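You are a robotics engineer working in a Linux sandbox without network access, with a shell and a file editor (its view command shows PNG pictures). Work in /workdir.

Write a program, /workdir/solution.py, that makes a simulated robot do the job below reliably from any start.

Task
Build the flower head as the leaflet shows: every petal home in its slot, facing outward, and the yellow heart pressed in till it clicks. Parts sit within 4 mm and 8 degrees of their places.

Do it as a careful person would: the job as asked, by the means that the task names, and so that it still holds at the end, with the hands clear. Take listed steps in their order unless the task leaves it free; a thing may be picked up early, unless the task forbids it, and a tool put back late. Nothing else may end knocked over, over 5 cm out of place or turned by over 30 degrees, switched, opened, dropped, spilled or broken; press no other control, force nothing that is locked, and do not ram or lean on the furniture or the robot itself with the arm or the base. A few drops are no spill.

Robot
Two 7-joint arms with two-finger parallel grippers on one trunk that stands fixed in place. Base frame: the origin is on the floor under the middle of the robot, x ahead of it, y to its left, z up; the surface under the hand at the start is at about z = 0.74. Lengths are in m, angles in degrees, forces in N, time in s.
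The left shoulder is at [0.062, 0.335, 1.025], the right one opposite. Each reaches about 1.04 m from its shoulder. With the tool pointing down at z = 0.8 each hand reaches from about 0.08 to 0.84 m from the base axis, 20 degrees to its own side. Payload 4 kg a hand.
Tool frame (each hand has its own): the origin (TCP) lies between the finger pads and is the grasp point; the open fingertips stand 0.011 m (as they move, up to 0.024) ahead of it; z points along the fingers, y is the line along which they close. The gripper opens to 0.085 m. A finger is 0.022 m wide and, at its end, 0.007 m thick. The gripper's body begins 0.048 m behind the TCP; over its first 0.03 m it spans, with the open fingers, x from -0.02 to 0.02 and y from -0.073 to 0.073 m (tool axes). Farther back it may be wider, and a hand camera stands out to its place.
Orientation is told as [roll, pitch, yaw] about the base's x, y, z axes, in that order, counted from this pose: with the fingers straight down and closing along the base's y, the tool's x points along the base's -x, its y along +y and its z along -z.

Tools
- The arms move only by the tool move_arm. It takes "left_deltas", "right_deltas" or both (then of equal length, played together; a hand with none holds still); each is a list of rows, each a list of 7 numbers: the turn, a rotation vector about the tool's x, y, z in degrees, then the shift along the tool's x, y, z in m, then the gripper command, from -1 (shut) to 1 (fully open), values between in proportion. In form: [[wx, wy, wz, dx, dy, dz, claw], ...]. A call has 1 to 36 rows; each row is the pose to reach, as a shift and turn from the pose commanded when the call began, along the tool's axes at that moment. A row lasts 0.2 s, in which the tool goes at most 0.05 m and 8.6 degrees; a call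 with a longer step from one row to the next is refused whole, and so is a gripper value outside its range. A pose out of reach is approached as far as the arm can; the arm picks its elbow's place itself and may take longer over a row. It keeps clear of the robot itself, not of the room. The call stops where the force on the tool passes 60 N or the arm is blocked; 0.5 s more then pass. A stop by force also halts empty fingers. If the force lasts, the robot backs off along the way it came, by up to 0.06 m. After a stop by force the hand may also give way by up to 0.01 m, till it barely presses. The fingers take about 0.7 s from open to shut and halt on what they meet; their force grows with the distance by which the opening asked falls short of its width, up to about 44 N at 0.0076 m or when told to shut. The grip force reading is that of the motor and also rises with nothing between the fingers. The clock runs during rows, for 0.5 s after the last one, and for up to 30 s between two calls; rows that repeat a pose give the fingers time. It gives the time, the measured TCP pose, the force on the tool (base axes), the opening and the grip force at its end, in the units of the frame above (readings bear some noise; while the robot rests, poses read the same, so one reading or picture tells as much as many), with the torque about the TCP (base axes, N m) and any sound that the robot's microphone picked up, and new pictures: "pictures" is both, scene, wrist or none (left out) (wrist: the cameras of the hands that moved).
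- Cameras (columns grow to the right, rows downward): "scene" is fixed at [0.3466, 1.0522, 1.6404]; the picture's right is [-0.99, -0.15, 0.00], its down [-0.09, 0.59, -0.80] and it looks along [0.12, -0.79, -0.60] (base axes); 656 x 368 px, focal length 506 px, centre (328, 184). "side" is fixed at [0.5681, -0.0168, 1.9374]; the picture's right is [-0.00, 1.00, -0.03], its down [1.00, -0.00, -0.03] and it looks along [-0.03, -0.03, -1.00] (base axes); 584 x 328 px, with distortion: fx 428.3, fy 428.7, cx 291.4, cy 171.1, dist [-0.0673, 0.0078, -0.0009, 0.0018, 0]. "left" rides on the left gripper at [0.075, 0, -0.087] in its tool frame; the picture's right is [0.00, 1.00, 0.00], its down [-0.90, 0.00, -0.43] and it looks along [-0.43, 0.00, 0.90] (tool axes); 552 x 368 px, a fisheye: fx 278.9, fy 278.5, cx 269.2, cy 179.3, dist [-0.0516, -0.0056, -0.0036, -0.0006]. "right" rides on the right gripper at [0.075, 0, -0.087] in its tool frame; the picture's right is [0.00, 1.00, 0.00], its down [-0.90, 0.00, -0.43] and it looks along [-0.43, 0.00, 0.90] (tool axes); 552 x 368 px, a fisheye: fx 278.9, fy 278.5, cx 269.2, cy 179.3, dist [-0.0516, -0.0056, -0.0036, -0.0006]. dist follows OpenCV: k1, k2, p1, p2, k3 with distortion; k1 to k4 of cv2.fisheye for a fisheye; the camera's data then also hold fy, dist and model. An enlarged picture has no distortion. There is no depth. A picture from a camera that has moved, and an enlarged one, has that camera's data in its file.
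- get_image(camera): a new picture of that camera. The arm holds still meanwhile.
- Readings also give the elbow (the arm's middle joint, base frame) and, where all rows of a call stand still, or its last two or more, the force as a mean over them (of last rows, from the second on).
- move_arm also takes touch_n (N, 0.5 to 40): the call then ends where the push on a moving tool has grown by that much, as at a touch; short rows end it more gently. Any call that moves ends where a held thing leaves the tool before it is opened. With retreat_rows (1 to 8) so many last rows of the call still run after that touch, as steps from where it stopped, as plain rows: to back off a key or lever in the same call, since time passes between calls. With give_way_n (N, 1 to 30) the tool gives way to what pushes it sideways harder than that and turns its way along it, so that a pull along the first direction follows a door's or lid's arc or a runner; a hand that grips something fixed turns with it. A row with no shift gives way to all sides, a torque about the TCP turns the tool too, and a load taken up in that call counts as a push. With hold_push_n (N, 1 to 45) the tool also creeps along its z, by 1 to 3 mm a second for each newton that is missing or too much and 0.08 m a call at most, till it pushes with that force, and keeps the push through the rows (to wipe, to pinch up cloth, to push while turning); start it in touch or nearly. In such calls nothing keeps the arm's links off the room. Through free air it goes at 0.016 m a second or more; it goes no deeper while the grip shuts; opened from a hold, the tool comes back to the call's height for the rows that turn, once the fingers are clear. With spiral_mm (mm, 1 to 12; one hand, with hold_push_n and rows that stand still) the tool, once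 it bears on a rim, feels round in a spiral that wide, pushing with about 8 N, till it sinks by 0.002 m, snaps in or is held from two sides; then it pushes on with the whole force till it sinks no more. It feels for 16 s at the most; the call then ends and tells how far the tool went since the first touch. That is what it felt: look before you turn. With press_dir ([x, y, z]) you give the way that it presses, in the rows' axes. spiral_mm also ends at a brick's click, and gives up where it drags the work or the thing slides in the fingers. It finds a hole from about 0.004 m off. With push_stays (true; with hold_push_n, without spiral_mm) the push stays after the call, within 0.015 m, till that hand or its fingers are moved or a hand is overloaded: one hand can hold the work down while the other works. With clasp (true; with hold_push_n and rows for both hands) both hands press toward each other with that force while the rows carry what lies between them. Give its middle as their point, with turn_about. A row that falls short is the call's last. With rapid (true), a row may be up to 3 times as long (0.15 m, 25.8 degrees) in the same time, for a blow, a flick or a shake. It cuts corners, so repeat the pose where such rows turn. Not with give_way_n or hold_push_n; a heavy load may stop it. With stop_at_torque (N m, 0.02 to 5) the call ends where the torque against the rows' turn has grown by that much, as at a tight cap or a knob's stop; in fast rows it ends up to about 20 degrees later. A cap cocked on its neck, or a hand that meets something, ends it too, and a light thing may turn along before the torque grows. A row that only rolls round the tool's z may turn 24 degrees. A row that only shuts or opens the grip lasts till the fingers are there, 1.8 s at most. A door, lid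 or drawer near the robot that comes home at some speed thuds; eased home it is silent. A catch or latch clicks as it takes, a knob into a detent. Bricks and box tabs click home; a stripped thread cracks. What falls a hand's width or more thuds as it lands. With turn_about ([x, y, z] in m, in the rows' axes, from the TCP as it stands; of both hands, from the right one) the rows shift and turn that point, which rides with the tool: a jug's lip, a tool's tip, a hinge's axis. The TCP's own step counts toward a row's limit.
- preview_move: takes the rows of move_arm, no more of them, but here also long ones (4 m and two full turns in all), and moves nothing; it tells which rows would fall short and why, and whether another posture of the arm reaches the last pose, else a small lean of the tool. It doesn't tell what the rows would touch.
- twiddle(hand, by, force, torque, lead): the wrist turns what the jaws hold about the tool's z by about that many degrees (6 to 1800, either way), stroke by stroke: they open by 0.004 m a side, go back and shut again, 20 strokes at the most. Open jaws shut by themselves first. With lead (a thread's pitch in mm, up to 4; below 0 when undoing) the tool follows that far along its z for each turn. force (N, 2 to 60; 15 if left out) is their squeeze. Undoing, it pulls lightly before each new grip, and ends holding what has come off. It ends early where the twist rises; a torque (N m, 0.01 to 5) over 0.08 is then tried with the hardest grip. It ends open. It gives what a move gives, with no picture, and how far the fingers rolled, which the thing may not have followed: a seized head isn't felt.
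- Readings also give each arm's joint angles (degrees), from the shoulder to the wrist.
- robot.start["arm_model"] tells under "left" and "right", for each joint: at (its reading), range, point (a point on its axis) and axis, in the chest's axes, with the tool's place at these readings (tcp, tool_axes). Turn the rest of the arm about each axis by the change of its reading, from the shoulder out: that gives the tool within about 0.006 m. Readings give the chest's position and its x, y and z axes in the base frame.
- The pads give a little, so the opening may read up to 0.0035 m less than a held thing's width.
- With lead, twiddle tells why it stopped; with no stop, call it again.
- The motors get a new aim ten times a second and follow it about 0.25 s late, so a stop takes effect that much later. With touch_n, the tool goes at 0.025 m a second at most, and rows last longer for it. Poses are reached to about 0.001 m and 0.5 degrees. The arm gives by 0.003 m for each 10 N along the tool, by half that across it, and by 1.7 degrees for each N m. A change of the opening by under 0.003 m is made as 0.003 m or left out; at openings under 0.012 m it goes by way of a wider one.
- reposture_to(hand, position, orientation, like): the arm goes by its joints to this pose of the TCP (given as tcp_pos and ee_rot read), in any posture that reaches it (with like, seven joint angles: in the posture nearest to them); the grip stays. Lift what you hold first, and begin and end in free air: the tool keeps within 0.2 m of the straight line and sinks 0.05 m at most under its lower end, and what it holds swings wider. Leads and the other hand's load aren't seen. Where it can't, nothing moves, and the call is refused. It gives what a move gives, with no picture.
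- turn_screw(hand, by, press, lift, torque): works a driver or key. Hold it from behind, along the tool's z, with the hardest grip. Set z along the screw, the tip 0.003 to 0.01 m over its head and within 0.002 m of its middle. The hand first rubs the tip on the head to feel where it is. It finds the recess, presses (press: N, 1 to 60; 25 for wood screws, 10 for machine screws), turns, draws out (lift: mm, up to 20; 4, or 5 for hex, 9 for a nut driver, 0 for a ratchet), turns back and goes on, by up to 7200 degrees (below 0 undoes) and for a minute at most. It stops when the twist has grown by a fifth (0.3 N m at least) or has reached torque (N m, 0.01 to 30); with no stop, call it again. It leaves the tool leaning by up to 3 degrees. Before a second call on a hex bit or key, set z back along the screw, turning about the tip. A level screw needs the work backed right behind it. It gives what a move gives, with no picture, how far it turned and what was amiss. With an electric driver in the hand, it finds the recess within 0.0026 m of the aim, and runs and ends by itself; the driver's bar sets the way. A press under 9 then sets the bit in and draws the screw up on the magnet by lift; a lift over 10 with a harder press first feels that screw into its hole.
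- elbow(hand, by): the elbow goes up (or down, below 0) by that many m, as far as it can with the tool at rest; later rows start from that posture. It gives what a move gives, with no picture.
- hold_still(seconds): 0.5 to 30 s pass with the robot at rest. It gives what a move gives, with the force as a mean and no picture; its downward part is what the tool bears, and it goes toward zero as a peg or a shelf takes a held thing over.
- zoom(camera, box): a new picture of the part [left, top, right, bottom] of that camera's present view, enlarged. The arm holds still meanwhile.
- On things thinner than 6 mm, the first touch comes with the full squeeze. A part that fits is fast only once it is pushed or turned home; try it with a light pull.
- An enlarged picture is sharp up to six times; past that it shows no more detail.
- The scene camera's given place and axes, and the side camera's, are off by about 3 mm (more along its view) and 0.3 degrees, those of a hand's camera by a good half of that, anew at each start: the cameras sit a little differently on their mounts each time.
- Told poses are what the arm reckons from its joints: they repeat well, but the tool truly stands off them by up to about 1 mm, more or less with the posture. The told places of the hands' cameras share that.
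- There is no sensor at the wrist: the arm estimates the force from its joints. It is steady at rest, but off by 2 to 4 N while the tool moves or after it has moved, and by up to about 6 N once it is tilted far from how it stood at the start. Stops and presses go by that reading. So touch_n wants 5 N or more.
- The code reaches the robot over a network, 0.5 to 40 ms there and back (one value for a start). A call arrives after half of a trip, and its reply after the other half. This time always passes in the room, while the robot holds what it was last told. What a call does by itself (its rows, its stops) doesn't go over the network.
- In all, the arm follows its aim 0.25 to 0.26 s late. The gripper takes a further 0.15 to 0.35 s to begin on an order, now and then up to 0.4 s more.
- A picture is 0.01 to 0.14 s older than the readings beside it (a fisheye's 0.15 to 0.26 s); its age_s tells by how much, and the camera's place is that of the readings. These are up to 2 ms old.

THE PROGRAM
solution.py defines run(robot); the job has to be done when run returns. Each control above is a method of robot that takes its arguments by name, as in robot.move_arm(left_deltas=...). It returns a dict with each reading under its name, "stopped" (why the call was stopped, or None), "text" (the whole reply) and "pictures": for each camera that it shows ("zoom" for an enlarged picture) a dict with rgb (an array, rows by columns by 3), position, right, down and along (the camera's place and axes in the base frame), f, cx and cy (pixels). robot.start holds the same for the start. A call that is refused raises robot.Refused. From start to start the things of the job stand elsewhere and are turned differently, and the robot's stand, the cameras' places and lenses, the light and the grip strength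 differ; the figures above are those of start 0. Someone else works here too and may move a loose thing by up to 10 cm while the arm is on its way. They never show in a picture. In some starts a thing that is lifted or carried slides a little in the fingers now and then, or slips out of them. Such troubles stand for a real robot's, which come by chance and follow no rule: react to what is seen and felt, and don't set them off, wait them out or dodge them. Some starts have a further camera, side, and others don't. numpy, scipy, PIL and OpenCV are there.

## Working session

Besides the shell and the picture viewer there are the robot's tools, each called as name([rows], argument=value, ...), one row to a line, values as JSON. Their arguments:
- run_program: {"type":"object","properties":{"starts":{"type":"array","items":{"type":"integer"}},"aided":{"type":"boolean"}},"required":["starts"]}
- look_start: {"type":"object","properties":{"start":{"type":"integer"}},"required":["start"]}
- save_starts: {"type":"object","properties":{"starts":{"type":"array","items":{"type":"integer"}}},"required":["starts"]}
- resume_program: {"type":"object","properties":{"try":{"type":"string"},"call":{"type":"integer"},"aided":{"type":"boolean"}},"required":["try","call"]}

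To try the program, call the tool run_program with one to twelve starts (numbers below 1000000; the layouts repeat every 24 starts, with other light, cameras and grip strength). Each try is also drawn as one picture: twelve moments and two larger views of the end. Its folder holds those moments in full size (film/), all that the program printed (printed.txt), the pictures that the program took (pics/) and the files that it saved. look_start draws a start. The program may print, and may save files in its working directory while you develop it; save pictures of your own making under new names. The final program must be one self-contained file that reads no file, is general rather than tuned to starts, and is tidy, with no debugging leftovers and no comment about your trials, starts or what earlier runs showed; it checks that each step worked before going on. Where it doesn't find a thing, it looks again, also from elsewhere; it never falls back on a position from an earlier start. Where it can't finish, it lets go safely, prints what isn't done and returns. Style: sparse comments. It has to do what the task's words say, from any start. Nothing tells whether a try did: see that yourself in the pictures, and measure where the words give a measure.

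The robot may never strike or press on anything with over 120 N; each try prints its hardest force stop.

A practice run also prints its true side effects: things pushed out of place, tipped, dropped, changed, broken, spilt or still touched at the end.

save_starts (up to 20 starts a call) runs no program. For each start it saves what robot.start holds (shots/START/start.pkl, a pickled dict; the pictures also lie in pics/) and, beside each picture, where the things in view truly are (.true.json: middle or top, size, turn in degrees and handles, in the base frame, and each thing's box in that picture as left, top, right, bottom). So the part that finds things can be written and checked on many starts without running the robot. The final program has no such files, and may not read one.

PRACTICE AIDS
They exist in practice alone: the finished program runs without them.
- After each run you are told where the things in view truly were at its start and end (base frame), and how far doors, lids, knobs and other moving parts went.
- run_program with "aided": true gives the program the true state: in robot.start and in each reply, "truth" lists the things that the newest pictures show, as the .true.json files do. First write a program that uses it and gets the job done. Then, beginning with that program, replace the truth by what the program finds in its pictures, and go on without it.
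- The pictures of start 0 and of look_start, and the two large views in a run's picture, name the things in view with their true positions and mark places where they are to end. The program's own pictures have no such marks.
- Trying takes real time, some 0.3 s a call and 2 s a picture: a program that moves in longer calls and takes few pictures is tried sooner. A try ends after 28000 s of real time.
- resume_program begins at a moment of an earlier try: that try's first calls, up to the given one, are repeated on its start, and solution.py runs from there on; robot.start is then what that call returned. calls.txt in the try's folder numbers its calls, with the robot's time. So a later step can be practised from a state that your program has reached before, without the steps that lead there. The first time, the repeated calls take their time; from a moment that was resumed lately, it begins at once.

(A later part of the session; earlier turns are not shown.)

```bash
cd /workdir; cat src/a_shapes.py src/b_vision.py
```

```text
"""Builds the flower head: large, medium and small petals into the hub, then the heart."""
from collections import Counter
from contextlib import suppress
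from copy import copy
from dataclasses import dataclass, replace
from functools import cache, cached_property
from itertools import product

import cv2
import numpy as np
from numpy.linalg import inv, norm
from scipy.ndimage import distance_transform_edt, gaussian_filter1d, uniform_filter
from scipy.spatial import cKDTree
from scipy.spatial.transform import Rotation

MM = 0.001
UP = np.array([0.0, 0.0, 1.0])
TABLE_Z, BOARD_Z = 0.74, 0.749
HUB, LARGE, MEDIUM, SMALL, HEART = -1, 0, 1, 2, 3
NAMES = ("large petal", "medium petal", "small petal", "heart")

# Per kind of part: number of seats, their radius, height over the hub's foot and first bearing.
RINGS = ((7, 0.058, 0.0755, 0), (6, 0.041, 0.0815, 30), (5, 0.024, 0.0875, 0), (1, 0, 0.0875, 0))

# A petal's origin is its shoulder; z runs up the block, x toward the blade. In tenths of a mm.
BLADE_OUTLINES = (
    """69,-38,82 105,-55,108 138,-93,136 168,-134,161 193,-176,185 216,-220,209 238,-263,231
    259,-307,254 280,-350,276 304,-378,297 344,-395,320 385,-413,340 426,-431,353 467,-449,358
    493,-432,355 521,-416,354 551,-400,353 579,-382,353 606,-364,353 625,-347,353 643,-329,353
    661,-294,352 677,-258,347 700,-240,344 722,-222,341 741,-201,335 754,-184,330 766,-150,320
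    763,-124,313 762,-105,310 767,-76,307 792,-41,310 797,-21,313 802,-2,317 793,34,323
    780,53,326 768,71,328 763,108,330 768,145,328 756,181,325 729,213,323 705,233,322
    680,254,323 664,290,331 646,325,344 628,344,351 609,362,357 583,379,362 557,396,367
    529,412,368 500,428,370 471,447,372 437,433,365 403,418,353 371,404,337 339,391,319
    308,378,299 283,346,277 255,293,248 229,239,219 201,186,191 171,136,163 140,93,136
    106,54,108 69,36,81""",
    """44,-33,124 81,-53,167 102,-84,201 120,-117,232 138,-155,263 154,-194,295 169,-234,327
    183,-274,358 199,-312,390 230,-332,424 268,-351,459 309,-373,491 351,-395,513 394,-373,519
    437,-351,529 482,-323,539 498,-308,543 515,-293,547 533,-262,549 549,-229,547 582,-204,552
    600,-186,551 619,-164,549 630,-133,540 627,-101,530 632,-68,527 642,-53,531 653,-37,537
    660,-19,541 664,-1,546 656,32,550 633,64,548 628,97,549 632,130,550 626,147,547 619,164,543
    594,193,535 572,210,530 550,228,524 535,260,530 518,290,539 501,306,543 484,322,545
    455,340,545 429,356,544 393,374,537 354,394,531 311,372,501 270,351,467 232,332,429
    202,312,394 183,267,355 166,220,317 148,174,279 128,128,242 105,87,204 83,53,169 58,35,133""",
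    """65,-50,164 80,-75,201 92,-104,236 102,-135,273 110,-169,313 116,-204,355 122,-238,397
    139,-253,436 161,-267,480 184,-283,520 211,-301,557 257,-278,581 302,-254,609 334,-227,629
    349,-204,635 363,-178,638 393,-155,653 415,-129,658 424,-106,653 425,-59,638 444,-28,658
    450,-3,669 444,23,670 428,48,662 424,72,661 426,99,663 417,124,654 395,149,636 365,173,615
    341,218,623 326,233,623 310,247,621 277,266,609 246,281,593 216,298,576 189,281,535
    165,265,490 143,251,445 125,237,403 120,207,364 114,176,326 107,144,288 97,113,250 84,80,209
    67,50,167""",
)
BLADE_RIBS = ("30,0,60 210,0,162 397,0,245 593,0,300 800,0,315",
              "30,0,110 173,0,250 324,0,368 486,0,469 662,0,545",
              "30,0,90 117,0,232 216,0,387 326,0,533 448,0,668")
LYING_PITCH, SEATED_PITCH = (31, 47, 64, 80.6), (2.2, 2.2, 3.2, 0)


# ---------------------------------------------------------------- geometry

def shift(x=0.0, y=0.0, z=0.0):
    pose = np.eye(4)
    pose[:3, 3] = x, y, z
    return pose


def turn(axes, *degrees):
    pose = np.eye(4)
    pose[:3, :3] = Rotation.from_euler(axes, [degrees], degrees=True).as_matrix()[0]
    return pose


def apply(pose, points):
    return np.asarray(points) @ pose[:3, :3].T + pose[:3, 3]


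def moved(pose, offset, twist=(0, 0, 0)):
    """The pose shifted, and turned about its own origin, along the base's axes."""
    out = pose.copy()
    out[:3, 3] += offset
    out[:3, :3] = Rotation.from_rotvec(twist).as_matrix() @ pose[:3, :3]
    return out


def difference(start, end):
    """Shift and rotation vector from one pose to another, along the base's axes."""
    twist = Rotation.from_matrix(end[:3, :3] @ start[:3, :3].T).as_rotvec()
    return np.r_[end[:3, 3] - start[:3, 3], twist]


def apart(a, b):
    delta = difference(a, b)
    return norm(delta[:3]), np.degrees(norm(delta[3:]))


def unit(vectors):
    return vectors / np.maximum(norm(vectors, axis=-1, keepdims=True), 1e-12)


def grid(*axes):
    return np.stack(np.meshgrid(*axes, indexing="ij"), -1)


def thin(points, cell):
    keys = np.round(points / cell).astype(np.int64) @ [1, 1 << 16, 1 << 32]
    return points[np.unique(keys, return_index=True)[1]]


def skin(mesh, spacing):
    """Points spread over a surface that is given as rows of vertices."""
    for axis in (0, 1):
        mesh = np.moveaxis(mesh, axis, 0)
        strips = [np.linspace(a, b, int(norm(b - a, axis=1).max() / spacing) + 2)
                  for a, b in zip(mesh, mesh[1:])]
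        mesh = np.moveaxis(np.concatenate(strips), 0, axis)
    return thin(mesh.reshape(-1, 3), spacing)


def circle(radius, z, count=24):
    angle = np.arange(count) * 2 * np.pi / count
    return np.c_[radius * np.cos(angle), radius * np.sin(angle), np.full(count, z)]


def rectangle(half_x, half_y, z):
    return np.array([[1, 1, 1], [-1, 1, 1], [-1, -1, 1], [1, -1, 1]]) * [half_x, half_y, z]


def seat(kind, index):
    count, radius, height, bearing = RINGS[kind]
    return turn("z", bearing + 360 * index / count) @ shift(radius, 0, height)


class Shape:
    """Convex cells for drawing, edges for fitting and a point cloud for clearance checks."""

    def __init__(self, kind, spacing=2.5 * MM):
        self.kind, self.spacing = kind, spacing
        self.cells = []
        self.edges = np.zeros((0, 5, 3))  # two ends, two face normals, the way into the body
        self.edge_colours = np.zeros(0, str)
        self.cloud = np.zeros((0, 3))

    def add_edges(self, colour, *columns):
        rows = np.stack(np.broadcast_arrays(*columns), -2).reshape(-1, 5, 3)
        self.edges = np.concatenate([self.edges, rows])
        self.edge_colours = np.r_[self.edge_colours, [colour] * len(rows)]

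    def add_solid(self, rings, colour, sharp=True):
        rings = np.array(rings) * MM
        ahead = np.roll(rings, -1, 1)
        self.cells.append((colour, rings.reshape(-1, 3)))
        closed = np.concatenate([rings[:1] * [0, 0, 1], rings, rings[-1:] * [0, 0, 1]])
        closed = np.concatenate([closed, closed[:, :1]], 1)
        self.cloud = np.r_[self.cloud, skin(closed, self.spacing)]
        if sharp:
            sides = unit(np.cross(ahead[:-1] - rings[:-1], rings[1:] - rings[:-1]))
            cap = np.broadcast_to(UP, rings[:1].shape)
            below, above = np.concatenate([-cap, sides]), np.concatenate([sides, cap])
            behind = np.roll(sides, 1, 1)
            self.add_edges(colour, rings, ahead, below, above, -below - above)
            self.add_edges(colour, rings[:-1], rings[1:], sides, behind, -sides - behind)

    def add_opening(self, place, outline):
        outline = apply(place, outline * MM)
        ahead = np.roll(outline, -1, 0)
        self.add_edges("green", outline, ahead, UP, -UP, np.cross(ahead - outline, UP))


def table_of(text):
    return np.array([row.split(",") for row in text.split()], float) * 0.1 * MM


def petal_shape(kind):
    shape = Shape(kind)
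    half = 7 - kind
    shape.add_solid([rectangle(3.1, 6.4, 0), rectangle(3.1, 6.4, 19.9)], "petal")
    shape.add_solid([rectangle(1.3, half - 1.3, -16), rectangle(2.5, half, -13),
                     rectangle(2.5, half, 0)], "petal")
    outline, rib = table_of(BLADE_OUTLINES[kind]), table_of(BLADE_RIBS[kind])
    outline = np.r_[[rib[0] - [0, 3 * MM, 0]], outline, [rib[0] + [0, 3 * MM, 0]]]
    axis = unit(rib[-1] - rib[0])
    spine = np.stack([np.interp(outline @ axis, rib @ axis, column) for column in rib.T], 1)
    halfway = spine + (outline - spine) * [0.33, 0.5, 0.33]
    mesh = np.stack([spine, halfway, outline])
    for row, i in product(range(2), range(len(outline) - 1)):
        shape.cells.append(("petal", mesh[row:row + 2, i:i + 2].reshape(4, 3)))
    rim, inward = outline[1:-1], (halfway - outline)[1:-1]
    shape.add_edges("petal", rim[:-1], rim[1:], UP, -UP, inward[:-1] + inward[1:])
    blade = skin(mesh, shape.spacing)
    shape.cloud = np.r_[shape.cloud, blade]
    shape.middle = blade.mean(0)
    root = rib[0] + (rib[1] - rib[0]) * 1.5 * MM / (rib[1, 0] - rib[0, 0]) + [0, 6.4 * MM, 0]
    flare = outline[outline[:, 1] > 0][-8 + kind // 2]
    ends = np.array([flare, [*flare[:2], rib[1, 2]]])
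    neck = skin(np.array([[root, root + 2 * MM * UP], ends[::-1]]), MM)
    shape.neck = np.r_[neck, neck * [1, -1, 1]]  # pads that shut on this wedge squeeze the petal out
    inside = thin(shape.cloud[shape.cloud[:, 2] > 0], 9 * MM)
    around = rim + 5 * MM * unit(rim - shape.middle)
    shape.probes = [("petal", inside, 1.0), ("petal", thin(around[4:-4], 6 * MM), -0.7)]
    return shape


def heart_shape():
    """The origin is the shoulder between pin and neck; z runs toward the head."""
    shape = Shape(HEART)
    shape.add_solid([circle(4.2, -13.8), circle(4.9, -11.8), circle(4.9, 0)], "green")
    shape.add_solid([circle(7.9, 0), circle(7.9, 22)], "green")
    stem = thin(shape.cloud, 6 * MM)
    shape.add_solid([circle(18, 22), circle(19.3, 34)], "yellow")
    shape.add_solid([circle(19.3, 33), circle(20.5, 42), circle(21, 51)], "yellow", sharp=False)
    shape.middle = np.array([0, 0, 35 * MM])
    head = np.concatenate([circle(12, z, 8) for z in (25, 35, 45)]) * MM
    shape.probes = [("yellow", head, 0.6), ("green", stem * [0.5, 0.5, 1], 0.4)]
    return shape


def hub_shape():
    shape = Shape(HUB, 4 * MM)
    for radius, low, high in ((67, 0, 75.5), (49, 75.5, 81.5), (32, 81.5, 87.5)):
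        shape.add_solid([circle(radius, low), circle(radius, high)], "green", sharp=False)
    for kind in (LARGE, MEDIUM, SMALL):
        for index in range(RINGS[kind][0]):
            shape.add_opening(seat(kind, index), rectangle(3.8, 8.3 - kind, 0))
    shape.add_opening(seat(HEART, 0), circle(6.15, 0, 12))
    shape.middle = np.array([0, 0, RINGS[MEDIUM][2]])
    return shape


SHAPES = [petal_shape(LARGE), petal_shape(MEDIUM), petal_shape(SMALL), heart_shape(), hub_shape()]


@dataclass(eq=False)
class Thing:
    kind: int
    pose: np.ndarray
    sunk: bool = False  # its tang or pin is hidden in a slot
    held: bool = False
    cleared: bool = False  # it lies where the flower won't shut it in

    @property
    def shape(self):
        return SHAPES[self.kind]

    @property
    def middle(self):
        return apply(self.pose, self.shape.middle)

    @property
    def cloud(self):
        return apply(self.pose, self.shape.cloud)


@cache
def gripper_boxes(opening):
    """Centres, half sizes and axes of boxes round the gripper, in the tool frame."""
    pad = opening / MM / 2
    lean = np.arcsin((pad - 5.7) / 57.5)
    joint = np.array([pad + 7.5, 57.5 * np.cos(lean) - 77.5])
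    tip, crank = joint[1] + 44.5, np.radians(40.1) - lean
    knuckle = np.array([30.6 + 31.5 * np.cos(crank) + 3.7 * np.sin(crank),
                        -83.5 + 31.5 * np.sin(crank) - 3.7 * np.cos(crank)])
    bars = [((pad + 3.75, tip), (pad + 3.75, tip - 38), 3.75, 11),
            ((pad + 7, tip - 19), (pad + 7, joint[1] - 6), 6.5, 8),
            (joint + [0, 5], (13.2, -77.5), 6, 19.5), (joint + [0, -1], joint + [23, -7], 7, 13.5),
            (joint + [18, -2], knuckle, 6, 13.5), (knuckle + [5, 0], (30.6, -83.5), 7, 13)]
    boxes = []
    for (a, b, thick, wide), side in product(bars, (1, -1)):
        a, b = np.multiply(a, [side, 1]), np.multiply(b, [side, 1])
        y, z = unit(b - a)
        boxes.append((np.r_[0, (a + b) / 2], (wide, thick, norm(b - a) / 2),
                      [[1, 0, 0], [0, z, y], [0, -y, z]]))
    level = np.eye(3)
    boxes += [((0, 0, -80), (30, 42, 15), level), ((0, 0, -120), (38, 38, 25), level),
              ((81.4, 0, -100.5), (16, 16, 15), turn("y", -25.4)[:3, :3]),
              ((55, 0, -112), (20, 8, 5), level), ((-45, 0, -102), (12, 16, 14), level),
              ((12, 0, -160), (58, 46, 15), level), ((0, 0, -250), (46, 46, 105), level)]
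    centres, halves, axes = (np.array(column, float) for column in zip(*boxes))
    return centres * MM, halves * MM, axes


@cache
def box_points(opening, steps):
    centres, halves, axes = gripper_boxes(opening)
    lattice = grid(*[np.linspace(-1, 1, steps)] * 3).reshape(-1, 3)
    return centres[:, None] + (lattice * halves[:, None]) @ axes.transpose(0, 2, 1)


# ---------------------------------------------------------------- pictures

class View:
    """A picture with its camera, its colour maps and the robot's own parts that it shows."""

    def __init__(self, picture, mount, grippers=(), links=()):
        self.picture, self.mount = picture, mount
        self.grippers, self.links = grippers, links
        self.size = picture["rgb"].shape[:2]
        self.focal = np.array([picture["f"], picture.get("fy", picture["f"])])
        self.centre = np.array([picture["cx"], picture["cy"]]) - 0.5
        self.fisheye = picture.get("model") == "fisheye"
        self.told = shift(*picture["position"])
        u, _, vt = np.linalg.svd(np.c_[picture["right"], picture["down"], picture["along"]])
        self.told[:3, :3] = u @ vt
        self.drawn = {}

    @property
    def camera(self):
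        return self.told @ self.mount

    @property
    def eye(self):
        return self.camera[:3, 3]

    def project(self, points):
        camera = self.camera
        local = (points - camera[:3, 3]) @ camera[:3, :3]
        flat, depth = local[..., :2], local[..., 2:]
        if not self.fisheye:
            return np.clip(flat / np.maximum(depth, 1e-4) * self.focal + self.centre, -9e3, 9e3)
        radius = np.maximum(norm(flat, axis=-1, keepdims=True), 1e-9)
        angle = np.arctan2(radius, depth)
        bend = np.polyval([*self.picture["dist"][::-1], 1], np.minimum(angle, 1.2) ** 2)
        return flat * (angle * bend / radius) * self.focal + self.centre

    def scale(self, point):
        """Pixels to the metre at that point."""
        return self.focal[0] / norm(point - self.eye)

    def sees(self, point):
        return bool(sample(self.clear, self.project(point)))

    @cached_property
    def colours(self):
        red, green, blue = cv2.split(self.picture["rgb"].astype(np.float32))
        return {"petal": (red + blue) / 2 - green, "pale": (green + blue) / 2,
                "green": green - (red + blue) / 2, "yellow": 0.55 * green - blue}

    @cached_property
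    def masks(self):
        smooth = cv2.GaussianBlur(self.picture["rgb"].astype(np.float32), (0, 0), 0.7)
        red, green, blue = cv2.split(smooth + 8)
        warm, cool = np.log(red / green), np.log(blue / green)
        masks = {"petal": (warm + 0.8 * cool > 0.22) & (warm > 0.15) & (red > 60),
                 "green": (warm < -0.3) & (cool < -0.15) & (green > 40),
                 "yellow": (cool + 1.5 * np.abs(warm) < -0.38) & (np.abs(warm) < 0.3)
                 | (cool < -1.5) & (np.abs(warm - 0.2) < 0.65),
                 "wood": (np.abs(warm - 0.22) < 0.17) & (np.abs(cool + 0.42) < 0.27) & (red > 90),
                 "grey": (np.abs(warm) < 0.16) & (np.abs(cool) < 0.2) & (green > 75)}
        return {name: mask.astype(np.uint8) for name, mask in masks.items()}

    @cached_property
    def clear(self):
        """Where the picture shows the room and not the robot or the lens's border."""
        return self.beside(self.grippers)

    def beside(self, grippers):
        hidden = np.zeros(self.size, np.uint8)
        camera = self.camera
        for tool, opening in grippers:
            for box in apply(tool, box_points(opening, 3)):
                box = box[(box - camera[:3, 3]) @ camera[:3, 2] > 12 * MM]
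                if len(box) > 2:
                    fill(hidden, self.project(box))
        for point in self.links:
            if (point - camera[:3, 3]) @ camera[:3, 2] > 0.03:
                fill(hidden, self.project(point + circle(0.05, 0, 8) @ camera[:3, :3].T))
        if self.fisheye:
            pixels = grid(*map(np.arange, self.size))[..., ::-1]
            hidden[norm((pixels - self.centre) / self.focal, axis=2) > 0.96] = 1
        return 1 - cv2.dilate(hidden, np.ones((7, 7)), borderValue=1)

    def blocked(self, points):
        """Whether a gripper stands between the camera and each of the points."""
        hit = np.zeros(len(points), bool)
        for tool, opening in self.grippers:
            centres, halves, axes = gripper_boxes(opening)
            start, end = ((apply(inv(tool), at) - centres[:, None]) @ axes
                          for at in (points, [self.eye]))
            walls = np.multiply.outer((-1, 1), halves[:, None] + 2 * MM)
            near, far = np.sort((walls - start) / (end - start + 1e-12), 0)
            hit |= (near.max(2).clip(0) < far.min(2).clip(max=0.85)).any(0)
        return hit

    def draw(self, thing, colour=None):
        """The mask of the thing, or of its cells of one colour."""
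        key = thing.kind, thing.sunk, colour, thing.pose.tobytes(), self.mount.tobytes()
        if key not in self.drawn:
            if len(self.drawn) > 45:
                self.drawn.clear()
            cells = [cell for shade, cell in thing.shape.cells if colour in (None, shade)
                     and not (thing.sunk and cell[:, 2].max() <= 0)]
            pixels = self.project(apply(thing.pose, np.concatenate(cells)))
            mask, first = np.zeros(self.size, np.uint8), 0
            if (pixels.max(0) > 0).all() and (pixels.min(0) < self.size[::-1]).all():
                for cell in cells:
                    fill(mask, pixels[first:first + len(cell)])
                    first += len(cell)
            self.drawn[key] = mask
        return self.drawn[key]

    def cover(self, things):
        mask = np.zeros(self.size, np.uint8)
        for thing in things:
            mask |= self.draw(thing)
        return mask


def fill(mask, pixels):
    cv2.fillConvexPoly(mask, cv2.convexHull((pixels * 16).astype(np.int32)), 1, shift=4)


def sample(image, pixels):
    column, row = np.moveaxis(np.rint(pixels).astype(int), -1, 0)
    inside = (row >= 0) & (row < image.shape[0]) & (column >= 0) & (column < image.shape[1])
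    return image[row * inside, column * inside] * inside


def grow(mask, pixels):
    return cv2.dilate(mask, np.ones((2 * int(pixels) + 1,) * 2, np.uint8))


def find_edges(image, pixels, normals, reach):
    """How far along each normal the image falls most steeply; nan where it doesn't."""
    steps = np.arange(-reach - 3, reach + 3.01, 0.5)
    lines = (pixels[:, None] + steps[:, None] * normals[:, None]).astype(np.float32)
    values = cv2.remap(image, lines, None, cv2.INTER_LINEAR, borderMode=cv2.BORDER_REPLICATE)
    slope = -2 * gaussian_filter1d(values, 2, axis=1, order=1)
    before, here, after = slope[:, 5:-7], slope[:, 6:-6], slope[:, 7:-5]
    steps = steps[6:-6]
    merit = here * (here >= before) * (here > after) * np.exp(-0.7 * (steps / (reach + 1)) ** 2)
    best = np.arange(len(pixels)), merit.argmax(1)
    bend = np.minimum(before[best] - 2 * here[best] + after[best], -1e-6)
    offset = steps[best[1]] + np.clip(0.25 * (before[best] - after[best]) / bend, -0.5, 0.5)
    return np.where((merit[best] > 0) & (here[best] > 3), offset, np.nan)


class Sight:
    """What one view can tell about one thing among others."""

    def __init__(self, view, thing, others):
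        self.view = view
        self.scale = view.scale(thing.middle)
        low = thing.middle[2] < BOARD_Z + 0.06
        back = [o for o in others if HUB < o.kind < thing.kind < HEART and not thing.held]
        front = [o for o in others if o.kind >= thing.kind or (o.kind == HUB and low)
                 or (thing.held and HUB < o.kind < thing.kind < HEART)]
        clear = view.beside(()) if thing.held else view.clear
        self.free = clear & (1 - grow(view.cover(front), 1 + self.scale * MM))
        self.behind = view.cover(back)

    def edges(self, thing, reach):
        """Outline points, their pixel gain for a shift, and the offset of the edge seen there."""
        view, shape, axes = self.view, thing.shape, thing.pose[:3, :3]
        a, b, face, other_face, inward = shape.edges.transpose(1, 0, 2)
        toward = apply(inv(thing.pose), view.eye) - a
        outline = (toward * face).sum(1) * (toward * other_face).sum(1) <= 0
        if thing.sunk:
            outline &= np.minimum(a[:, 2], b[:, 2]) >= 0
        counts = np.clip(norm(b - a, axis=1) / max(3 / self.scale, 1.5 * MM), 1, 12).astype(int)
        counts *= outline
        which = np.repeat(np.arange(len(a)), counts)
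        share = (np.arange(len(which)) - (np.cumsum(counts) - counts)[which] + 0.5) / counts[which]
        points = apply(thing.pose, a[which] + share[:, None] * (b - a)[which])
        pixels = view.project(points)
        gains = (view.project(points[:, None] + 1e-5 * np.eye(3)) - pixels[:, None]) / 1e-5
        along = unit(np.einsum("ni,nij->nj", (b - a)[which] @ axes.T, gains))
        normals = along[:, ::-1] * [1, -1]
        gains = np.einsum("nij,nj->ni", gains, normals)
        sign = -np.sign((gains * (inward[which] @ axes.T)).sum(1))[:, None]
        normals, gains = normals * sign, gains * sign
        outside = pixels + normals * (2 + 0.4 * MM * self.scale)
        keep = sample(self.free, outside) & sample(self.free, pixels - 2 * normals) > 0
        if thing.kind != HUB:
            keep &= sample(view.draw(thing), outside) == 0
        if thing.held:
            keep &= ~view.blocked(points)
        colours = np.where(sample(self.behind, outside), "pale", shape.edge_colours[which])
        offsets = np.full(len(points), np.nan)
        for colour in set(colours[keep]):
            chosen = keep & (colours == colour)
            offsets[chosen] = find_edges(view.colours[colour], pixels[chosen], normals[chosen],
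                                         int(np.clip(reach * self.scale, 2, 45)))
        return points[keep], gains[keep], offsets[keep]


@dataclass
class Match:
    support: float  # share of the outline that lies on an edge in the pictures
    count: float


def fit(thing, views, others, leeway, reaches, axes=np.eye(3), slop=0.7, mount=None, riders=()):
    """Moves the thing till its outline lies on the edges in the views.

    leeway: how far it may be off along and about the axes (mm, degrees). reaches: the search
    width of each round (mm). slop: how far each camera may be off (mm). A mount that is given
    is corrected too. The outlines of riders, which sit loosely on the thing, count less."""
    if not views:
        return Match(0.0, 0)
    sights = [(n, member, Sight(view, member, [o for o in others if o is not member]))
              for (n, view), member in product(enumerate(views), (thing, *riders))]
    sigma = np.r_[np.multiply(leeway[:3], MM), np.radians(leeway[3:]), [2 * MM] * 3, [0.003] * 3,
                  np.repeat(np.broadcast_to(slop, len(views)), 3) * MM]
    whiten = np.diag(1 / sigma)
    whiten[:6, :6] = whiten[:6, :6] @ np.kron(np.eye(2), axes.T)
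    prior, start, drift = whiten.T @ whiten, thing.pose, np.zeros(len(sigma))
    for reach in np.multiply(reaches, MM):
        rows, offsets, blurs, trusts = [], [], [], []
        for n, member, sight in sights:
            own, rides = slice(12 + 3 * n, 15 + 3 * n), member is not thing
            pose = moved(thing.pose, drift[own])
            seen = replace(member, pose=pose @ inv(start) @ member.pose if rides else pose)
            points, gains, offset = sight.edges(seen, reach + rides * MM)
            row = np.zeros((len(points), len(sigma)))
            row[:, :6] = np.c_[gains, np.cross(points - pose[:3, 3], gains)]
            row[:, own] = gains
            if mount is not None:
                frame, rays = sight.view.camera[:3, :3], points - sight.view.eye
                row[:, 6:12] = -np.c_[gains @ frame, np.cross(rays, gains) @ frame]
            rows.append(row)
            offsets.append(offset)
            blurs.append(np.full(len(points), 0.45 + (0.25 + 0.5 * rides) * MM * sight.scale))
            trusts.append(np.full(len(points), 0.2 if rides else 1.0))
        rows, offsets, blurs, trusts = map(np.concatenate, (rows, offsets, blurs, trusts))
        count, found = trusts.sum(), ~np.isnan(offsets)
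        rows, offsets = rows[found] / blurs[found, None], offsets[found] / blurs[found]
        drift[:6] = difference(start, thing.pose)
        if mount is not None:
            drift[6:12] = difference(np.eye(4), mount)
        step = np.zeros(len(sigma))
        for slack in (4, 2, 1, 1):
            misses = offsets - rows @ step
            weights = 0.5 * trusts[found] / (1 + (misses / max(1, slack * reach / (5 * MM))) ** 2)
            normal = rows.T @ (rows * weights[:, None]) + prior
            step = np.linalg.solve(normal, rows.T @ (weights * offsets) - prior @ drift)
        drift += step
        thing.pose = moved(thing.pose, step[:3], step[3:6])
        if mount is not None:
            mount[:] = mount @ moved(np.eye(4), step[6:9], step[9:12])
    hits = trusts[found] @ (np.abs(offsets - rows @ step) < 1.3)
    return Match(hits / max(count, 12), count)


def filled(thing, views, others):
    """The share of the thing's visible area that has its colour."""
    right = total = 0.0
    for view in views:
        free = Sight(view, thing, others).free
        weight = 1 / view.scale(thing.middle) ** 2
        for colour in {shade for shade, _ in thing.shape.cells}:
            area = cv2.erode(view.draw(thing, colour), np.ones((3, 3))) & free
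            shown = view.masks[colour] if thing.kind < HEART else (
                view.masks["green"] | view.masks["yellow"])
            right += weight * cv2.countNonZero(area & shown)
            total += weight * cv2.countNonZero(area)
    return right / max(total, 1e-4)
```

```bash
cd /workdir; cat src/c_world.py src/d_arms.py
```

```text
# ---------------------------------------------------------------- finding things

BOARD_HALF = np.array([0.1825, 0.4425])
STAND_HEIGHT = 0.0165
STANDS = np.array([  # on the board, from its middle (mm): petals' stands, then the heart's
    *product((-112, 1, 114), (324, 418)), (114, 230), *product((26, 126), (-179, -268, -357)),
    *product((-61,), (-191, -271, -351)), (-136, -231), (-136, -311), (-100, 204)]) * MM
STAND_KINDS = np.repeat((LARGE, MEDIUM, SMALL, HEART), [ring[0] for ring in RINGS]).tolist()
LEAFLET_HALF_WIDTH, LEAFLET_LENGTH, LEAFLET_LEAN = 0.21, 0.308, 30
LEAFLET_DRAWINGS = (("green", 152, 210, 32), ("petal", 50, 205, 36), ("petal", -50, 205, 38),
                    ("petal", -151, 205, 38), ("petal", 151, 68, 35), ("petal", 26, 85, 48),
                    ("petal", -126, 72, 47))
AREA_X, AREA_Y = (0.17, 1.0), (-0.7, 0.7)


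def agreement(views, images, points, least=1):
    """The mean of the images at these points, over the views that see them."""
    total, count = np.zeros((2, *points.shape[:-1]), np.float32)
    for view, image in zip(views, images):
        pixels = view.project(points)
        seen = sample(view.clear, pixels)
        total += seen * sample(image, pixels)
        count += seen
    return total / np.maximum(count, least)


def climb(score, start, steps, rounds=4):
    """Grid search round the best so far, with ever finer steps."""
    best = np.array(start, float)
    pattern = grid(*[np.arange(-2, 3)] * len(best)).reshape(-1, len(best))
    for n in range(rounds):
        options = best + pattern * steps / 2 ** n
        scores = score(options)
        best = options[scores.argmax()]
    return best, scores.max()


def placed(options, points):
    """The points, for each option of x, y and bearing in degrees."""
    angle = np.radians(options[:, 2:])
    x, y, z = points.T
    return np.stack([options[:, :1] + x * np.cos(angle) - y * np.sin(angle),
                     options[:, 1:2] + x * np.sin(angle) + y * np.cos(angle), z + 0 * angle], -1)


def probe_score(views, probes, options):
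    return sum(weight * agreement(views, [v.masks[colour] for v in views],
                                  placed(options, points)).mean(1)
               for colour, points, weight in probes)


def find_board(views):
    plane = grid(np.arange(*AREA_X, 0.005), np.arange(*AREA_Y, 0.005), [BOARD_Z])[:, :, 0]
    wood = agreement(views, [v.masks["wood"] - 0.5 * v.masks["grey"] for v in views], plane)
    share = uniform_filter(wood, tuple((BOARD_HALF / 0.0025).astype(int)), mode="constant")
    if share.max() < 0.3:
        return None
    probes = []
    for margin, weight in ((-6, 1), (-2, 1), (2, -1), (6, -1)):
        corners = rectangle(*(BOARD_HALF + margin * MM), BOARD_Z)
        probes.append(("wood", np.linspace(corners, np.roll(corners, 1, 0), 30).reshape(-1, 3),
                       weight))
    start = [*plane.reshape(-1, 3)[share.argmax(), :2], 0]
    (x, y, bearing), _ = climb(lambda o: probe_score(views, probes, o), start, (0.005, 0.005, 2))
    return shift(x, y, BOARD_Z) @ turn("z", bearing)


def find_leaflet(views, board):
    """The frame of the sheet behind the board: y along its lower edge, z up its face."""
    sheet = shift(z=TABLE_Z) @ turn("y", LEAFLET_LEAN)
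    probes, blank = [], []
    for colour, y, z, radius in LEAFLET_DRAWINGS:
        ring = [(circle(r, 0, 8)[:, ::-1] + [0, y, z]) * MM for r in (radius - 9, radius + 16)]
        probes.append((colour, apply(sheet, ring[0]), 1 / 7))
        blank.append(apply(sheet, ring[1]))
    probes.append(("grey", np.concatenate(blank), 1))
    options = grid(board[0, 3] + np.arange(0.17, 0.35, 0.015),
                   board[1, 3] + np.arange(-0.24, 0.25, 0.02), np.arange(-24, 25, 6)).reshape(-1, 3)
    starts = options[np.argsort(-probe_score(views, probes, options))[:3]]
    (x, y, bearing), score = max((climb(lambda o: probe_score(views, probes, o), start,
                                        (0.008, 0.008, 3), 3) for start in starts),
                                 key=lambda found: found[1])
    return shift(x, y) @ turn("z", bearing) @ sheet if score > 1.1 else None


def resting(kind, attitude):
    """The part in that attitude with its lowest point at height 0 and its middle at x = y = 0."""
    shape = SHAPES[kind]
    x, y, _ = apply(attitude, shape.middle)
    return shift(-x, -y, -apply(attitude, shape.cloud)[:, 2].min()) @ attitude


def attitudes(kind, unusual):
    lying = LYING_PITCH[kind]
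    if kind == HEART:
        return [turn("y", pitch) for pitch in ((30, 55, 105, 135, 180) if unusual else (0, lying))]
    if not unusual:
        return [turn("y", pitch) for pitch in (2.5, lying - 15, lying, lying + 20)]
    return [turn("XY", roll, pitch) for roll in (-70, -35, 0, 35, 70)
            for pitch in range(0, 360, 30 if abs(roll) < 50 else 60)]


def best_views(views, point):
    """The views that see the point, near and steep ones first."""
    return sorted((view for view in views if view.sees(point)),
                  key=lambda view: norm(view.eye - point) / unit(view.eye - point)[2] ** 2)[:7]


def paleness(thing, views):
    ratios = []
    for view in views:
        area = cv2.erode(view.draw(thing), np.ones((3, 3))) & view.clear & view.masks["petal"]
        red, green, blue = view.picture["rgb"][area > 0].T.astype(float)
        ratios.append((green + blue) / (2 * red + 1))
    ratios = np.concatenate(ratios)
    return np.median(ratios) if len(ratios) else 0.0


class World:
    """What is known of the table: fixed things, the hub, seated parts and loose parts."""

    def __init__(self):
        self.board = self.leaflet = self.hub = None
        self.seated, self.loose = {}, []
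        self.attempts = Counter()  # for each seat and each place on the board
        room = grid(np.arange(0.2, 1, 0.02), np.arange(-0.8, 0.8, 0.02), np.arange(0.86, 1.01, 0.02))
        self.clutter = room[room[..., 2] < 0.87 + (room[..., 0] - 0.62).clip(0)]

    @property
    def things(self):
        return [self.hub, *self.seated.values(), *self.loose] if self.hub else []

    def others(self, thing):
        return [other for other in self.things if other is not thing]

    def seat_pose(self, kind, index):
        return self.hub.pose @ seat(kind, index)

    def seated_part(self, kind, index):
        return Thing(kind, self.seat_pose(kind, index) @ turn("y", SEATED_PITCH[kind]), sunk=True)

    def free_seats(self, kind):
        return [index for index in range(RINGS[kind][0]) if (kind, index) not in self.seated]

    def all_found(self):
        counts = Counter(thing.kind for thing in self.things)
        return all(counts[kind] == ring[0] for kind, ring in enumerate(RINGS))

    def on_board(self, points, margin=0.0):
        local = apply(inv(self.board), points)
        return (np.abs(local[..., :2]) < BOARD_HALF + margin).all(-1)

    def floor(self, points):
        return np.where(self.on_board(points, 2 * MM), BOARD_Z, TABLE_Z)

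    def stand_places(self):
        return apply(self.board, np.c_[STANDS, np.full(len(STANDS), STAND_HEIGHT)])

    def fixed_cloud(self):
        if self.board is None:
            return self.clutter
        stand = skin(np.array([rectangle(half, half * 0.66, z)[[0, 1, 2, 3, 0]] for half, z in (
            (0.016, 0), (0.016, STAND_HEIGHT), (0, STAND_HEIGHT))]), 3 * MM)
        ring = skin(np.array([circle(radius, z) for radius, z in (
            (0.0145, 0), (0.0145, STAND_HEIGHT), (0, STAND_HEIGHT))]), 3 * MM)
        pieces = [(ring if n == len(STANDS) else stand) + [x, y, 0]
                  for n, (x, y) in enumerate(STANDS, 1)]
        corners = rectangle(*BOARD_HALF, 0)
        pieces.append(np.linspace(corners, np.roll(corners, 1, 0), 200).reshape(-1, 3))
        pieces = [apply(self.board, np.concatenate(pieces)), self.clutter]
        if self.leaflet is not None:
            half = LEAFLET_HALF_WIDTH + 0.012
            face = grid([-0.008], np.arange(-half, half + MM, 0.012),
                        np.linspace(0.01, LEAFLET_LENGTH + 0.012, 28)).reshape(-1, 3)
            face = apply(self.leaflet, face)
            sides = [face[rows] * [1, 1, share] + UP * TABLE_Z * (1 - share)
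                     for rows in (slice(28), slice(-28, None)) for share in np.arange(0, 1, 0.06)]
            pieces += [face, *sides]
        return np.concatenate(pieces)

    def hide_leaflet(self, views):
        if self.leaflet is None:
            return
        face = grid([0], np.linspace(-1, 1, 9) * (LEAFLET_HALF_WIDTH - 0.01),
                    np.linspace(0.015, LEAFLET_LENGTH, 7))[0]
        for view in views:
            mask, points = np.zeros(view.size, np.uint8), apply(self.leaflet, face)
            ahead = (points - view.eye) @ view.camera[:3, 2] > 0.02
            pixels = view.project(points)
            for i, j in product(range(8), range(6)):
                if ahead[i:i + 2, j:j + 2].all():
                    fill(mask, pixels[i:i + 2, j:j + 2].reshape(4, 2))
            view.clear &= 1 - mask

    def place_hub(self, pose):
        for thing in self.seated.values():
            thing.pose = pose @ inv(self.hub.pose) @ thing.pose
        self.hub.pose = pose

    def match_hub(self, views, others, leeway, reaches, **options):
        """The hub's pose by its slots and by the petals that were seated last, and its merit."""
        hub, seated = replace(self.hub), list(self.seated.values())
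        riders = [thing for thing in seated if thing.kind < HEART][-7:]
        match = fit(hub, views, [*seated, *others], leeway, reaches, riders=riders, **options)
        return hub.pose, match

    def fit_hub(self, views, others=(), mount=None):
        """Refines the hub's pose; False, with nothing changed, where it isn't there."""
        pose, match = self.match_hub(views, others, (5, 5, 0.3, 0.1, 0.1, 2), (5, 3, 2, 1, 1),
                                     mount=mount)
        if match.support > 0.55:
            self.place_hub(pose)
        return match.support > 0.55

    def find_hub(self, views):
        top = RINGS[SMALL][2] + BOARD_Z
        plane = grid(np.arange(*AREA_X, 0.003), np.arange(*AREA_Y, 0.003), [top])[:, :, 0]
        green = agreement(views, [v.masks["green"] for v in views], plane, min(2, len(views)))
        green = cv2.GaussianBlur(green, (0, 0), 4 if self.seated else 12)
        probes = []
        for kind in (LARGE, MEDIUM, SMALL, HEART):
            free = [seat(kind, index) for index in self.free_seats(kind)]
            if free:
                rims = [apply(pose, circle(9.5 * MM, BOARD_Z, 4) @ turn("z", 45)[:3, :3])
                        for pose in free]
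                slots = [apply(pose, [[0, y * MM, BOARD_Z] for y in (-4, 0, 4)]) for pose in free]
                probes += [("green", np.concatenate(slots), -1), ("green", np.concatenate(rims), 1),
                           ("petal", np.concatenate(slots), -1)]
        for (kind, index), thing in self.seated.items():
            probes += [(colour, apply(seat(kind, index), points[::3]) + UP * BOARD_Z, weight / 3)
                       for colour, points, weight in thing.shape.probes]
        probes = [(colour, np.concatenate([p for c, p, w in probes if (c, w) == (colour, weight)]),
                   weight * sum((c, w) == (colour, weight) for c, _, w in probes))
                  for colour, weight in dict.fromkeys((c, w) for c, _, w in probes)]
        found = []
        for _ in range(3):
            seed = plane.reshape(-1, 3)[green.argmax()]
            green[norm(plane - seed, axis=2) < 0.03] = 0
            near = [view for view in views if view.sees(seed)]
            near = sorted(near, key=lambda view: -unit(view.eye - seed)[2])[:3]
            if not near:
                break
            steps = np.arange(-0.012, 0.0121, 0.004)
            options = grid(seed[0] + steps, seed[1] + steps, np.arange(0, 360, 4)).reshape(-1, 3)
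            for start in options[np.argsort(-probe_score(near, probes, options))[:3]]:
                found.append(climb(lambda o: probe_score(near, probes, o), start,
                                   (0.002, 0.002, 2), 2))
        before = self.hub
        for (x, y, bearing), _ in sorted(found, key=lambda entry: -entry[1])[:3]:
            self.hub = self.hub or Thing(HUB, np.eye(4))
            was = self.hub.pose
            self.place_hub(shift(x, y, BOARD_Z) @ turn("z", bearing))
            if self.fit_hub(best_views(views, self.hub.middle)):
                return True
            self.place_hub(was)
        self.hub = before
        return False

    def evidence(self, views, colour, known):
        """1 where the colour shows unexplained, 0.5 where a known thing may hide it."""
        images = []
        for view in views:
            hidden = grow(view.cover([t for t in known if t.kind != HUB]), 1)
            shown = view.masks[colour].astype(np.float32)
            shown[(view.draw(self.hub) > 0) & (shown == 0)] = 0.3
            images.append(np.where(hidden, np.float32(0.5), shown))
        return images

    def guesses(self, views, seed, kinds, known, unusual):
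        """The likeliest poses of a part whose middle lies near the seed."""
        step = np.array([3, 3, 4]) * MM
        base = float(self.floor(seed))
        levels = [base] if seed[2] < BOARD_Z + 0.075 else np.arange(-0.045, 0, 0.012) + seed[2]
        low = np.r_[seed[:2] - 36 * step[:2], levels[0] - 2 * step[2]]
        space = low + grid(np.arange(73), np.arange(73), np.arange(40)) * step
        strides = np.array([73 * 40, 40, 1])
        colours = {colour for kind in kinds for colour, _, _ in SHAPES[kind].probes}
        fields = {colour: agreement(views, self.evidence(views, colour, known), space).ravel()
                  for colour in colours}
        nudges = grid(np.arange(-6, 7, 2), np.arange(-6, 7, 2), [0]).reshape(-1, 3)
        bearings = np.c_[np.tile(seed[:2], (24, 1)), np.arange(24) * 15]
        found = []
        for kind, level in product(kinds, levels):
            for attitude in attitudes(kind, unusual):
                pose = shift(z=level) @ resting(kind, attitude)
                scores = 0
                for colour, points, weight in SHAPES[kind].probes:
                    cells = np.rint((placed(bearings, apply(pose, points)) - low) / step) @ strides
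                    cells = cells.astype(int)[:, None] + (nudges @ strides)[:, None]
                    scores = scores + weight * fields[colour].take(cells, mode="clip").mean(2)
                best = scores.max(1)
                peaks = np.flatnonzero((best >= np.roll(best, 1)) & (best >= np.roll(best, -1)))
                for n in peaks[np.argsort(-best[peaks])[:2]]:
                    x, y = seed[:2] + (nudges[scores[n].argmax()] * step)[:2]
                    found.append((best[n], Thing(kind, shift(x, y) @ turn("z", 15 * n) @ pose)))
        return [thing for _, thing in sorted(found, key=lambda entry: -entry[0])]

    def in_slot(self, thing):
        slots = [self.seat_pose(thing.kind, index)[:3, 3] for index in self.free_seats(thing.kind)]
        gap = norm(np.array([*self.stand_places(), *slots]) - thing.pose[:3, 3], axis=1).min()
        return thing.pose[2, 2] > 0.95 and gap < 0.012

    def fit_part(self, thing, views, others, reaches, leeway=(10, 10, 6, 15, 15, 15)):
        """Refines a part's pose and tells how well the pictures bear it out, from 0 to 1."""
        thing.sunk = thing.sunk or self.in_slot(thing)
        match = fit(thing, views, others, leeway, reaches)
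        if thing.kind == HEART:
            x, y, z = thing.pose[:3, 2]
            thing.pose = shift(*thing.pose[:3, 3]) @ turn(
                "ZY", *np.degrees([np.arctan2(y, x), np.arccos(np.clip(z, -1, 1))]))
        if match.count < 20 or min(thing.pose[2, 3], thing.middle[2] + 0.01) < TABLE_Z - 3 * MM:
            return 0.0
        return match.support * filled(thing, views, others) ** 2

    def identify(self, views, seed, kinds, known):
        views = best_views(views, seed)[:4]
        near = [t for t in known if norm(t.middle - seed) < 0.25]
        best, best_score = None, 0.45
        for unusual in (False, True) if views else ():
            for thing in self.guesses(views, seed, kinds, near, unusual)[:8]:
                score = self.fit_part(thing, views, near, (9, 7, 5, 3, 2, 2))
                if score > best_score and thing.kind != HEART:
                    pale = paleness(thing, views)
                    score *= 1 - 0.4 * ((pale > 0.45) != (thing.kind == SMALL))
                if score > best_score:
                    best, best_score = thing, score
                if best_score > 0.85:
                    return best
            if best_score > 0.7:
                break
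        return best

    def find_parts(self, views):
        """Lists the loose parts anew, and keeps what else is coloured as clutter."""
        self.loose = []
        for kind, place in zip(STAND_KINDS, self.stand_places()):
            pose = moved(self.board @ turn("ZY", -90, 2.5), place - self.board[:3, 3])
            thing = Thing(kind, pose, True)
            near = best_views(views, thing.middle)
            if near and filled(thing, near, self.things) > 0.6 and self.fit_part(
                    thing, near, self.things, (5, 3, 2, 2), (4, 4, 2, 3, 3, 3)) > 0.6:
                self.loose.append(thing)
        step = 0.005
        space = grid(np.arange(*AREA_X, step), np.arange(*AREA_Y, step),
                     np.arange(0.757, 0.93, 0.014))
        from_hub = norm(space[..., :2] - self.hub.pose[:2, 3], axis=-1)
        usable = (space[..., 2] < 0.835) | (from_hub < 0.15)
        pixels = [view.project(space[usable]) for view in views]
        seen = np.array([sample(view.clear, at) for view, at in zip(views, pixels)])
        for colour, kinds in (("yellow", [HEART]), ("petal", [LARGE, MEDIUM, SMALL])):
            tried = np.zeros(space.shape[:2], bool)
            for _ in range(40):
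                images = self.evidence(views, colour, self.things)
                values = np.array([sample(image, at) for image, at in zip(images, pixels)]) * seen
                fresh = (values == 1).sum(0)
                field = np.zeros(usable.shape, np.float32)
                field[usable] = fresh * (fresh >= 2) * (values.sum(0) >= 0.62 * seen.sum(0)) * (
                    ((values == 0) & seen).sum(0) <= 0.2 * seen.sum(0))
                depth = distance_transform_edt(field.max(2) > 0) * ~tried
                if depth.max() * step < 0.011:
                    break
                depth += cv2.GaussianBlur(depth, (0, 0), 2)
                i, j = np.unravel_index(np.argmax(depth * ~tried), depth.shape)
                column = field[max(i - 3, 0):i + 4, max(j - 3, 0):j + 4].sum((0, 1))
                seed = space[i, j, column.argmax()]
                tried |= norm(space[:, :, 0, :2] - seed[:2], axis=2) < 0.02
                thing = self.identify(views, seed, kinds, self.things)
                if thing:
                    self.loose.append(thing)
        for thing in list(self.loose):
            near = best_views(views, thing.middle)
            if self.fit_part(thing, near, self.others(thing), (3, 2, 2)) < 0.4:
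                self.loose.remove(thing)
        self.settle_board()
        self.find_clutter(views)

    def settle_board(self):
        """Standing petals show more exactly than the board's edges where the stands are."""
        feet = np.array([t.pose[:3, 3] for t in self.loose if t.sunk and t.kind != HEART])
        if len(feet) < 4:
            return
        for _ in range(2):
            stands = self.stand_places()
            misses = feet - stands[norm(feet[:, None] - stands, axis=2).argmin(1)]
            arms = np.cross(UP, feet - misses - self.board[:3, 3])
            rows = np.c_[np.tile(np.eye(2), (len(feet), 1)), arms[:, :2].ravel()]
            x, y, angle = np.linalg.solve(rows.T @ rows + 0.01 * np.eye(3),
                                          rows.T @ misses[:, :2].ravel())
            self.board = moved(self.board, (x, y, 0), angle * UP)

    def find_clutter(self, views):
        space = grid(np.arange(AREA_X[0], 1.1, 0.01), np.arange(-0.85, 0.75, 0.01),
                     np.arange(0.775, 1.04, 0.012))
        images = [grow(view.masks["petal"] | view.masks["green"], 2)
                  & (1 - grow(view.cover(self.things), 5)) for view in views]
        solid = agreement(views, images, space, 3) > 0.85
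        solid = np.maximum.accumulate(solid[..., ::-1], 2)[..., ::-1]
        self.clutter = space[solid]


# ---------------------------------------------------------------- arms

UPPER_ARM, FOREARM, HAND = 0.4208, 0.3143, 0.3095
JOINT_LOW = np.array([-175, -126, -175, 2, -175, -117, -175.0])
JOINT_HIGH = np.array([175, 126, 175, 145, 175, 117, 175.0])
DOWN = turn("y", 180)
CAMERA = shift(0.075, 0, -0.087) @ turn("YZ", -25.42, 90)
PLANNING, RUNNING = 1.2, 0.5  # how much margin is asked of a posture
OPEN, FINGERTIP = 0.085, 0.0235
HAND_BALLS = np.array([[0, 0, -0.015, 0.05], [0, 0, -0.07, 0.075], [0.08, 0, -0.1, 0.03],
                       [0.012, 0, -0.15, 0.07], [0, 0, -0.21, 0.05], [0, 0, -0.26, 0.05]])
POSTS = np.array([[x, y, z, 0.05] for x, y, top in ((0.06, 0.33, 1), (0.06, -0.33, 1), (-0.03, 0, 2))
                  for z in np.arange(0.72, top, 0.05)])


def zyz(axes):
    return np.degrees(np.c_[np.arctan2(axes[:, 1, 2], axes[:, 0, 2]),
                            np.arccos(np.clip(axes[:, 2, 2], -1, 1)),
                            np.arctan2(axes[:, 2, 1], -axes[:, 2, 0])])


def ball_gap(a, b):
    return (norm(a[:, None, :3] - b[:, :3], axis=2) - a[:, 3:] - b[:, 3]).min()


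class Arm:
    """Kinematics and present state of one arm."""

    def __init__(self, name, start):
        self.name, self.side = name, 1 if name == "left" else -1
        self.shoulder = np.array([0.06, 0.33 * self.side, 1.025])
        self.signs = np.array([-self.side, 1, self.side, 1, self.side, 1, self.side])
        self.lens, self.mount = start["pictures"][name], np.eye(4)
        self.read(start)
        self.aim, self.opening = self.tool, OPEN
        self.held = self.grip = None

    def read(self, reply):
        position, angles, self.width, force, joints = (reply[f"{self.name}_{key}"] for key in (
            "tcp_pos", "ee_rot", "grip_width", "ft_force", "joint angles"))
        self.tool = shift(*position) @ turn("xyz", *angles) @ DOWN
        self.force, self.joints = np.array(force), np.array(joints)

    def forward(self, joints):
        """The tool's pose, and balls (x, y, z, radius) round the links and the hand."""
        angles = joints * self.signs
        upper = turn("ZYZ", *angles[:3])
        fore = upper @ turn("y", angles[3])
        tool = fore @ turn("ZYZ", *angles[4:6], angles[6] + 180)
        elbow = self.shoulder + UPPER_ARM * upper[:3, 2]
        wrist = elbow + FOREARM * fore[:3, 2]
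        tool[:3, 3] = wrist + HAND * tool[:3, 2]
        links = np.r_[np.linspace(self.shoulder, elbow, 8)[3:-1], np.linspace(elbow, wrist, 7)]
        return tool, np.r_[np.c_[links, np.full(len(links), 0.058)],
                           np.c_[apply(tool, HAND_BALLS[:, :3]), HAND_BALLS[:, 3]]]

    def postures(self, tool, care):
        """Joint angles all round the elbow's circle, each with a cost; None out of reach."""
        wrist = tool[:3, 3] - HAND * tool[:3, 2]
        span = norm(wrist - self.shoulder)
        if not 0.26 < span < UPPER_ARM + FOREARM - 0.012 * care:
            return None
        axis = (wrist - self.shoulder) / span
        along = (span ** 2 + UPPER_ARM ** 2 - FOREARM ** 2) / (2 * span)
        up = unit(UP - axis * axis[2])
        swivel = np.radians(np.arange(-70, 71, 7))[:, None]
        upper = along * axis + np.sqrt(UPPER_ARM ** 2 - along ** 2) * (
            np.cos(swivel) * up + np.sin(swivel) * np.cross(up, axis))
        upper, fore = upper / UPPER_ARM, (span * axis - upper) / FOREARM
        hinge = unit(np.cross(upper, fore))
        first = zyz(np.stack([np.cross(hinge, upper), hinge, upper], 2))
        last = zyz(np.stack([np.cross(hinge, fore), hinge, fore], 1) @ tool[:3, :3] * [-1, -1, 1])
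        bend = np.degrees(np.arccos((upper * fore).sum(1)))
        joints = np.concatenate([np.c_[shoulder, bend, last]
                                 for shoulder in (first, first * [1, -1, 1] + [180, 0, 180])])
        joints = (joints * self.signs + 180) % 360 - 180
        margin = np.minimum(joints - JOINT_LOW, JOINT_HIGH - joints)
        cost = ((np.maximum(0, 22 - margin) ** 2).sum(1) / 150 + np.tile(swivel[:, 0], 2) ** 2 / 2
                + np.maximum(0, 18 - np.abs(joints[:, [1, 5]])).sum(1) / 12
                + (np.abs(joints[:, [0, 2, 4]] / 130) ** 4).sum(1) + 0.3 * (joints[:, 1] < 0)
                + np.maximum(0, span - 0.7) * 40)
        return joints, np.where(margin.min(1) < 6 * care, np.inf, cost)

    def nearest(self, tool, joints):
        """The posture for that pose that lies nearest to those joint angles."""
        options = self.postures(tool, RUNNING)
        if options is None or options[1].min() == np.inf:
            return None
        return options[0][np.argmin(options[1] + np.abs(options[0] - joints).max(1) / 10)]

    def body(self, joints):
        """Balls round the arm and what it holds."""
        tool, balls = self.forward(joints)
        if self.held is None:
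            return balls
        return np.r_[balls, [[*apply(tool @ inv(self.grip.settled), self.held.shape.middle), 0.055]]]

    def reach(self, *tools, care=RUNNING):
        """Cost and joint angles of the posture at the first pose that serves all the poses."""
        options = [self.postures(tool, care) for tool in tools]
        if any(option is None for option in options):
            return np.inf, None
        joints = options[0][0]
        costs = np.max([np.where(np.abs(q - joints).max(1) < 50 + 10 / care, c, np.inf)
                        for q, c in options], 0)
        costs += 4 * max(0, -self.side * tools[0][1, 3] - 0.12)
        for best in np.argsort(costs + np.abs(joints - self.joints)[:, :6].max(1) / 300)[:5:2]:
            if costs[best] < np.inf and all(
                    ball_gap(self.forward(q[best])[1], POSTS) > 0.015 + 0.02 * care
                    for q, _ in options):
                return costs[best], joints[best]
        return np.inf, None


def gaps(tool, opening, cloud, offsets=np.zeros((1, 3)), enough=0.008):
    """The room between gripper and points, for each shift of the tool along its own axes."""
    centres, halves, axes = gripper_boxes(opening)
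    low, high = offsets.min(0), offsets.max(0)
    local = (cloud - tool[:3, 3]) @ tool[:3, :3]
    local = local[((local > low - [0.06, 0.095, 0.36] - enough)
                   & (local < high + [0.105, 0.095, 0.025] + enough)).all(1)]
    room = np.full(len(offsets), enough)
    for centre, half, frame in zip(centres, halves, axes) if len(local) else ():
        points, shifts = (local - centre) @ frame, offsets @ frame
        points = points[((points > shifts.min(0) - half - enough)
                         & (points < shifts.max(0) + half + enough)).all(1)]
        if len(points):
            outside = np.maximum.reduce([np.abs(points[:, k] - shifts[:, k:k + 1]) - half[k]
                                         for k in range(3)])
            room = np.minimum(room, outside.min(1))
    return room


def swept_gaps(tool, opening, cloud, offsets, way):
    """The least room along a way of further shifts."""
    return np.min([gaps(tool, opening, cloud, offsets + step) for step in way], 0)


def floor_gaps(world, tool, opening, offsets):
    corners = box_points(opening, 2).reshape(-1, 3)
    points = apply(tool, corners + offsets[:, None])
    return (points[..., 2] - world.floor(points)).min(1)


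def tightness(room, least=1 * MM):
    return np.where(room < least, np.inf, (np.maximum(0, least + 3.5 * MM - room) / (2.5 * MM)) ** 2)


def tilt(tool):
    return np.degrees(np.arccos(np.clip(-tool[2, 2], -1, 1)))


def raised(tool, height):
    return moved(tool, height * UP)


def backed(tool, distance):
    return tool @ shift(z=-distance)


def facing(target, bearing, elevation, distance, off_axis, spin=0):
    """The tool pose whose camera sees the target from there, off_axis degrees toward its fingers."""
    line = shift(*target) @ turn("ZYZ", bearing, 90 - elevation, spin) @ shift(z=distance)
    return line @ turn("y", -off_axis) @ DOWN @ turn("z", 180) @ shift(*-CAMERA[:3, 3])
```

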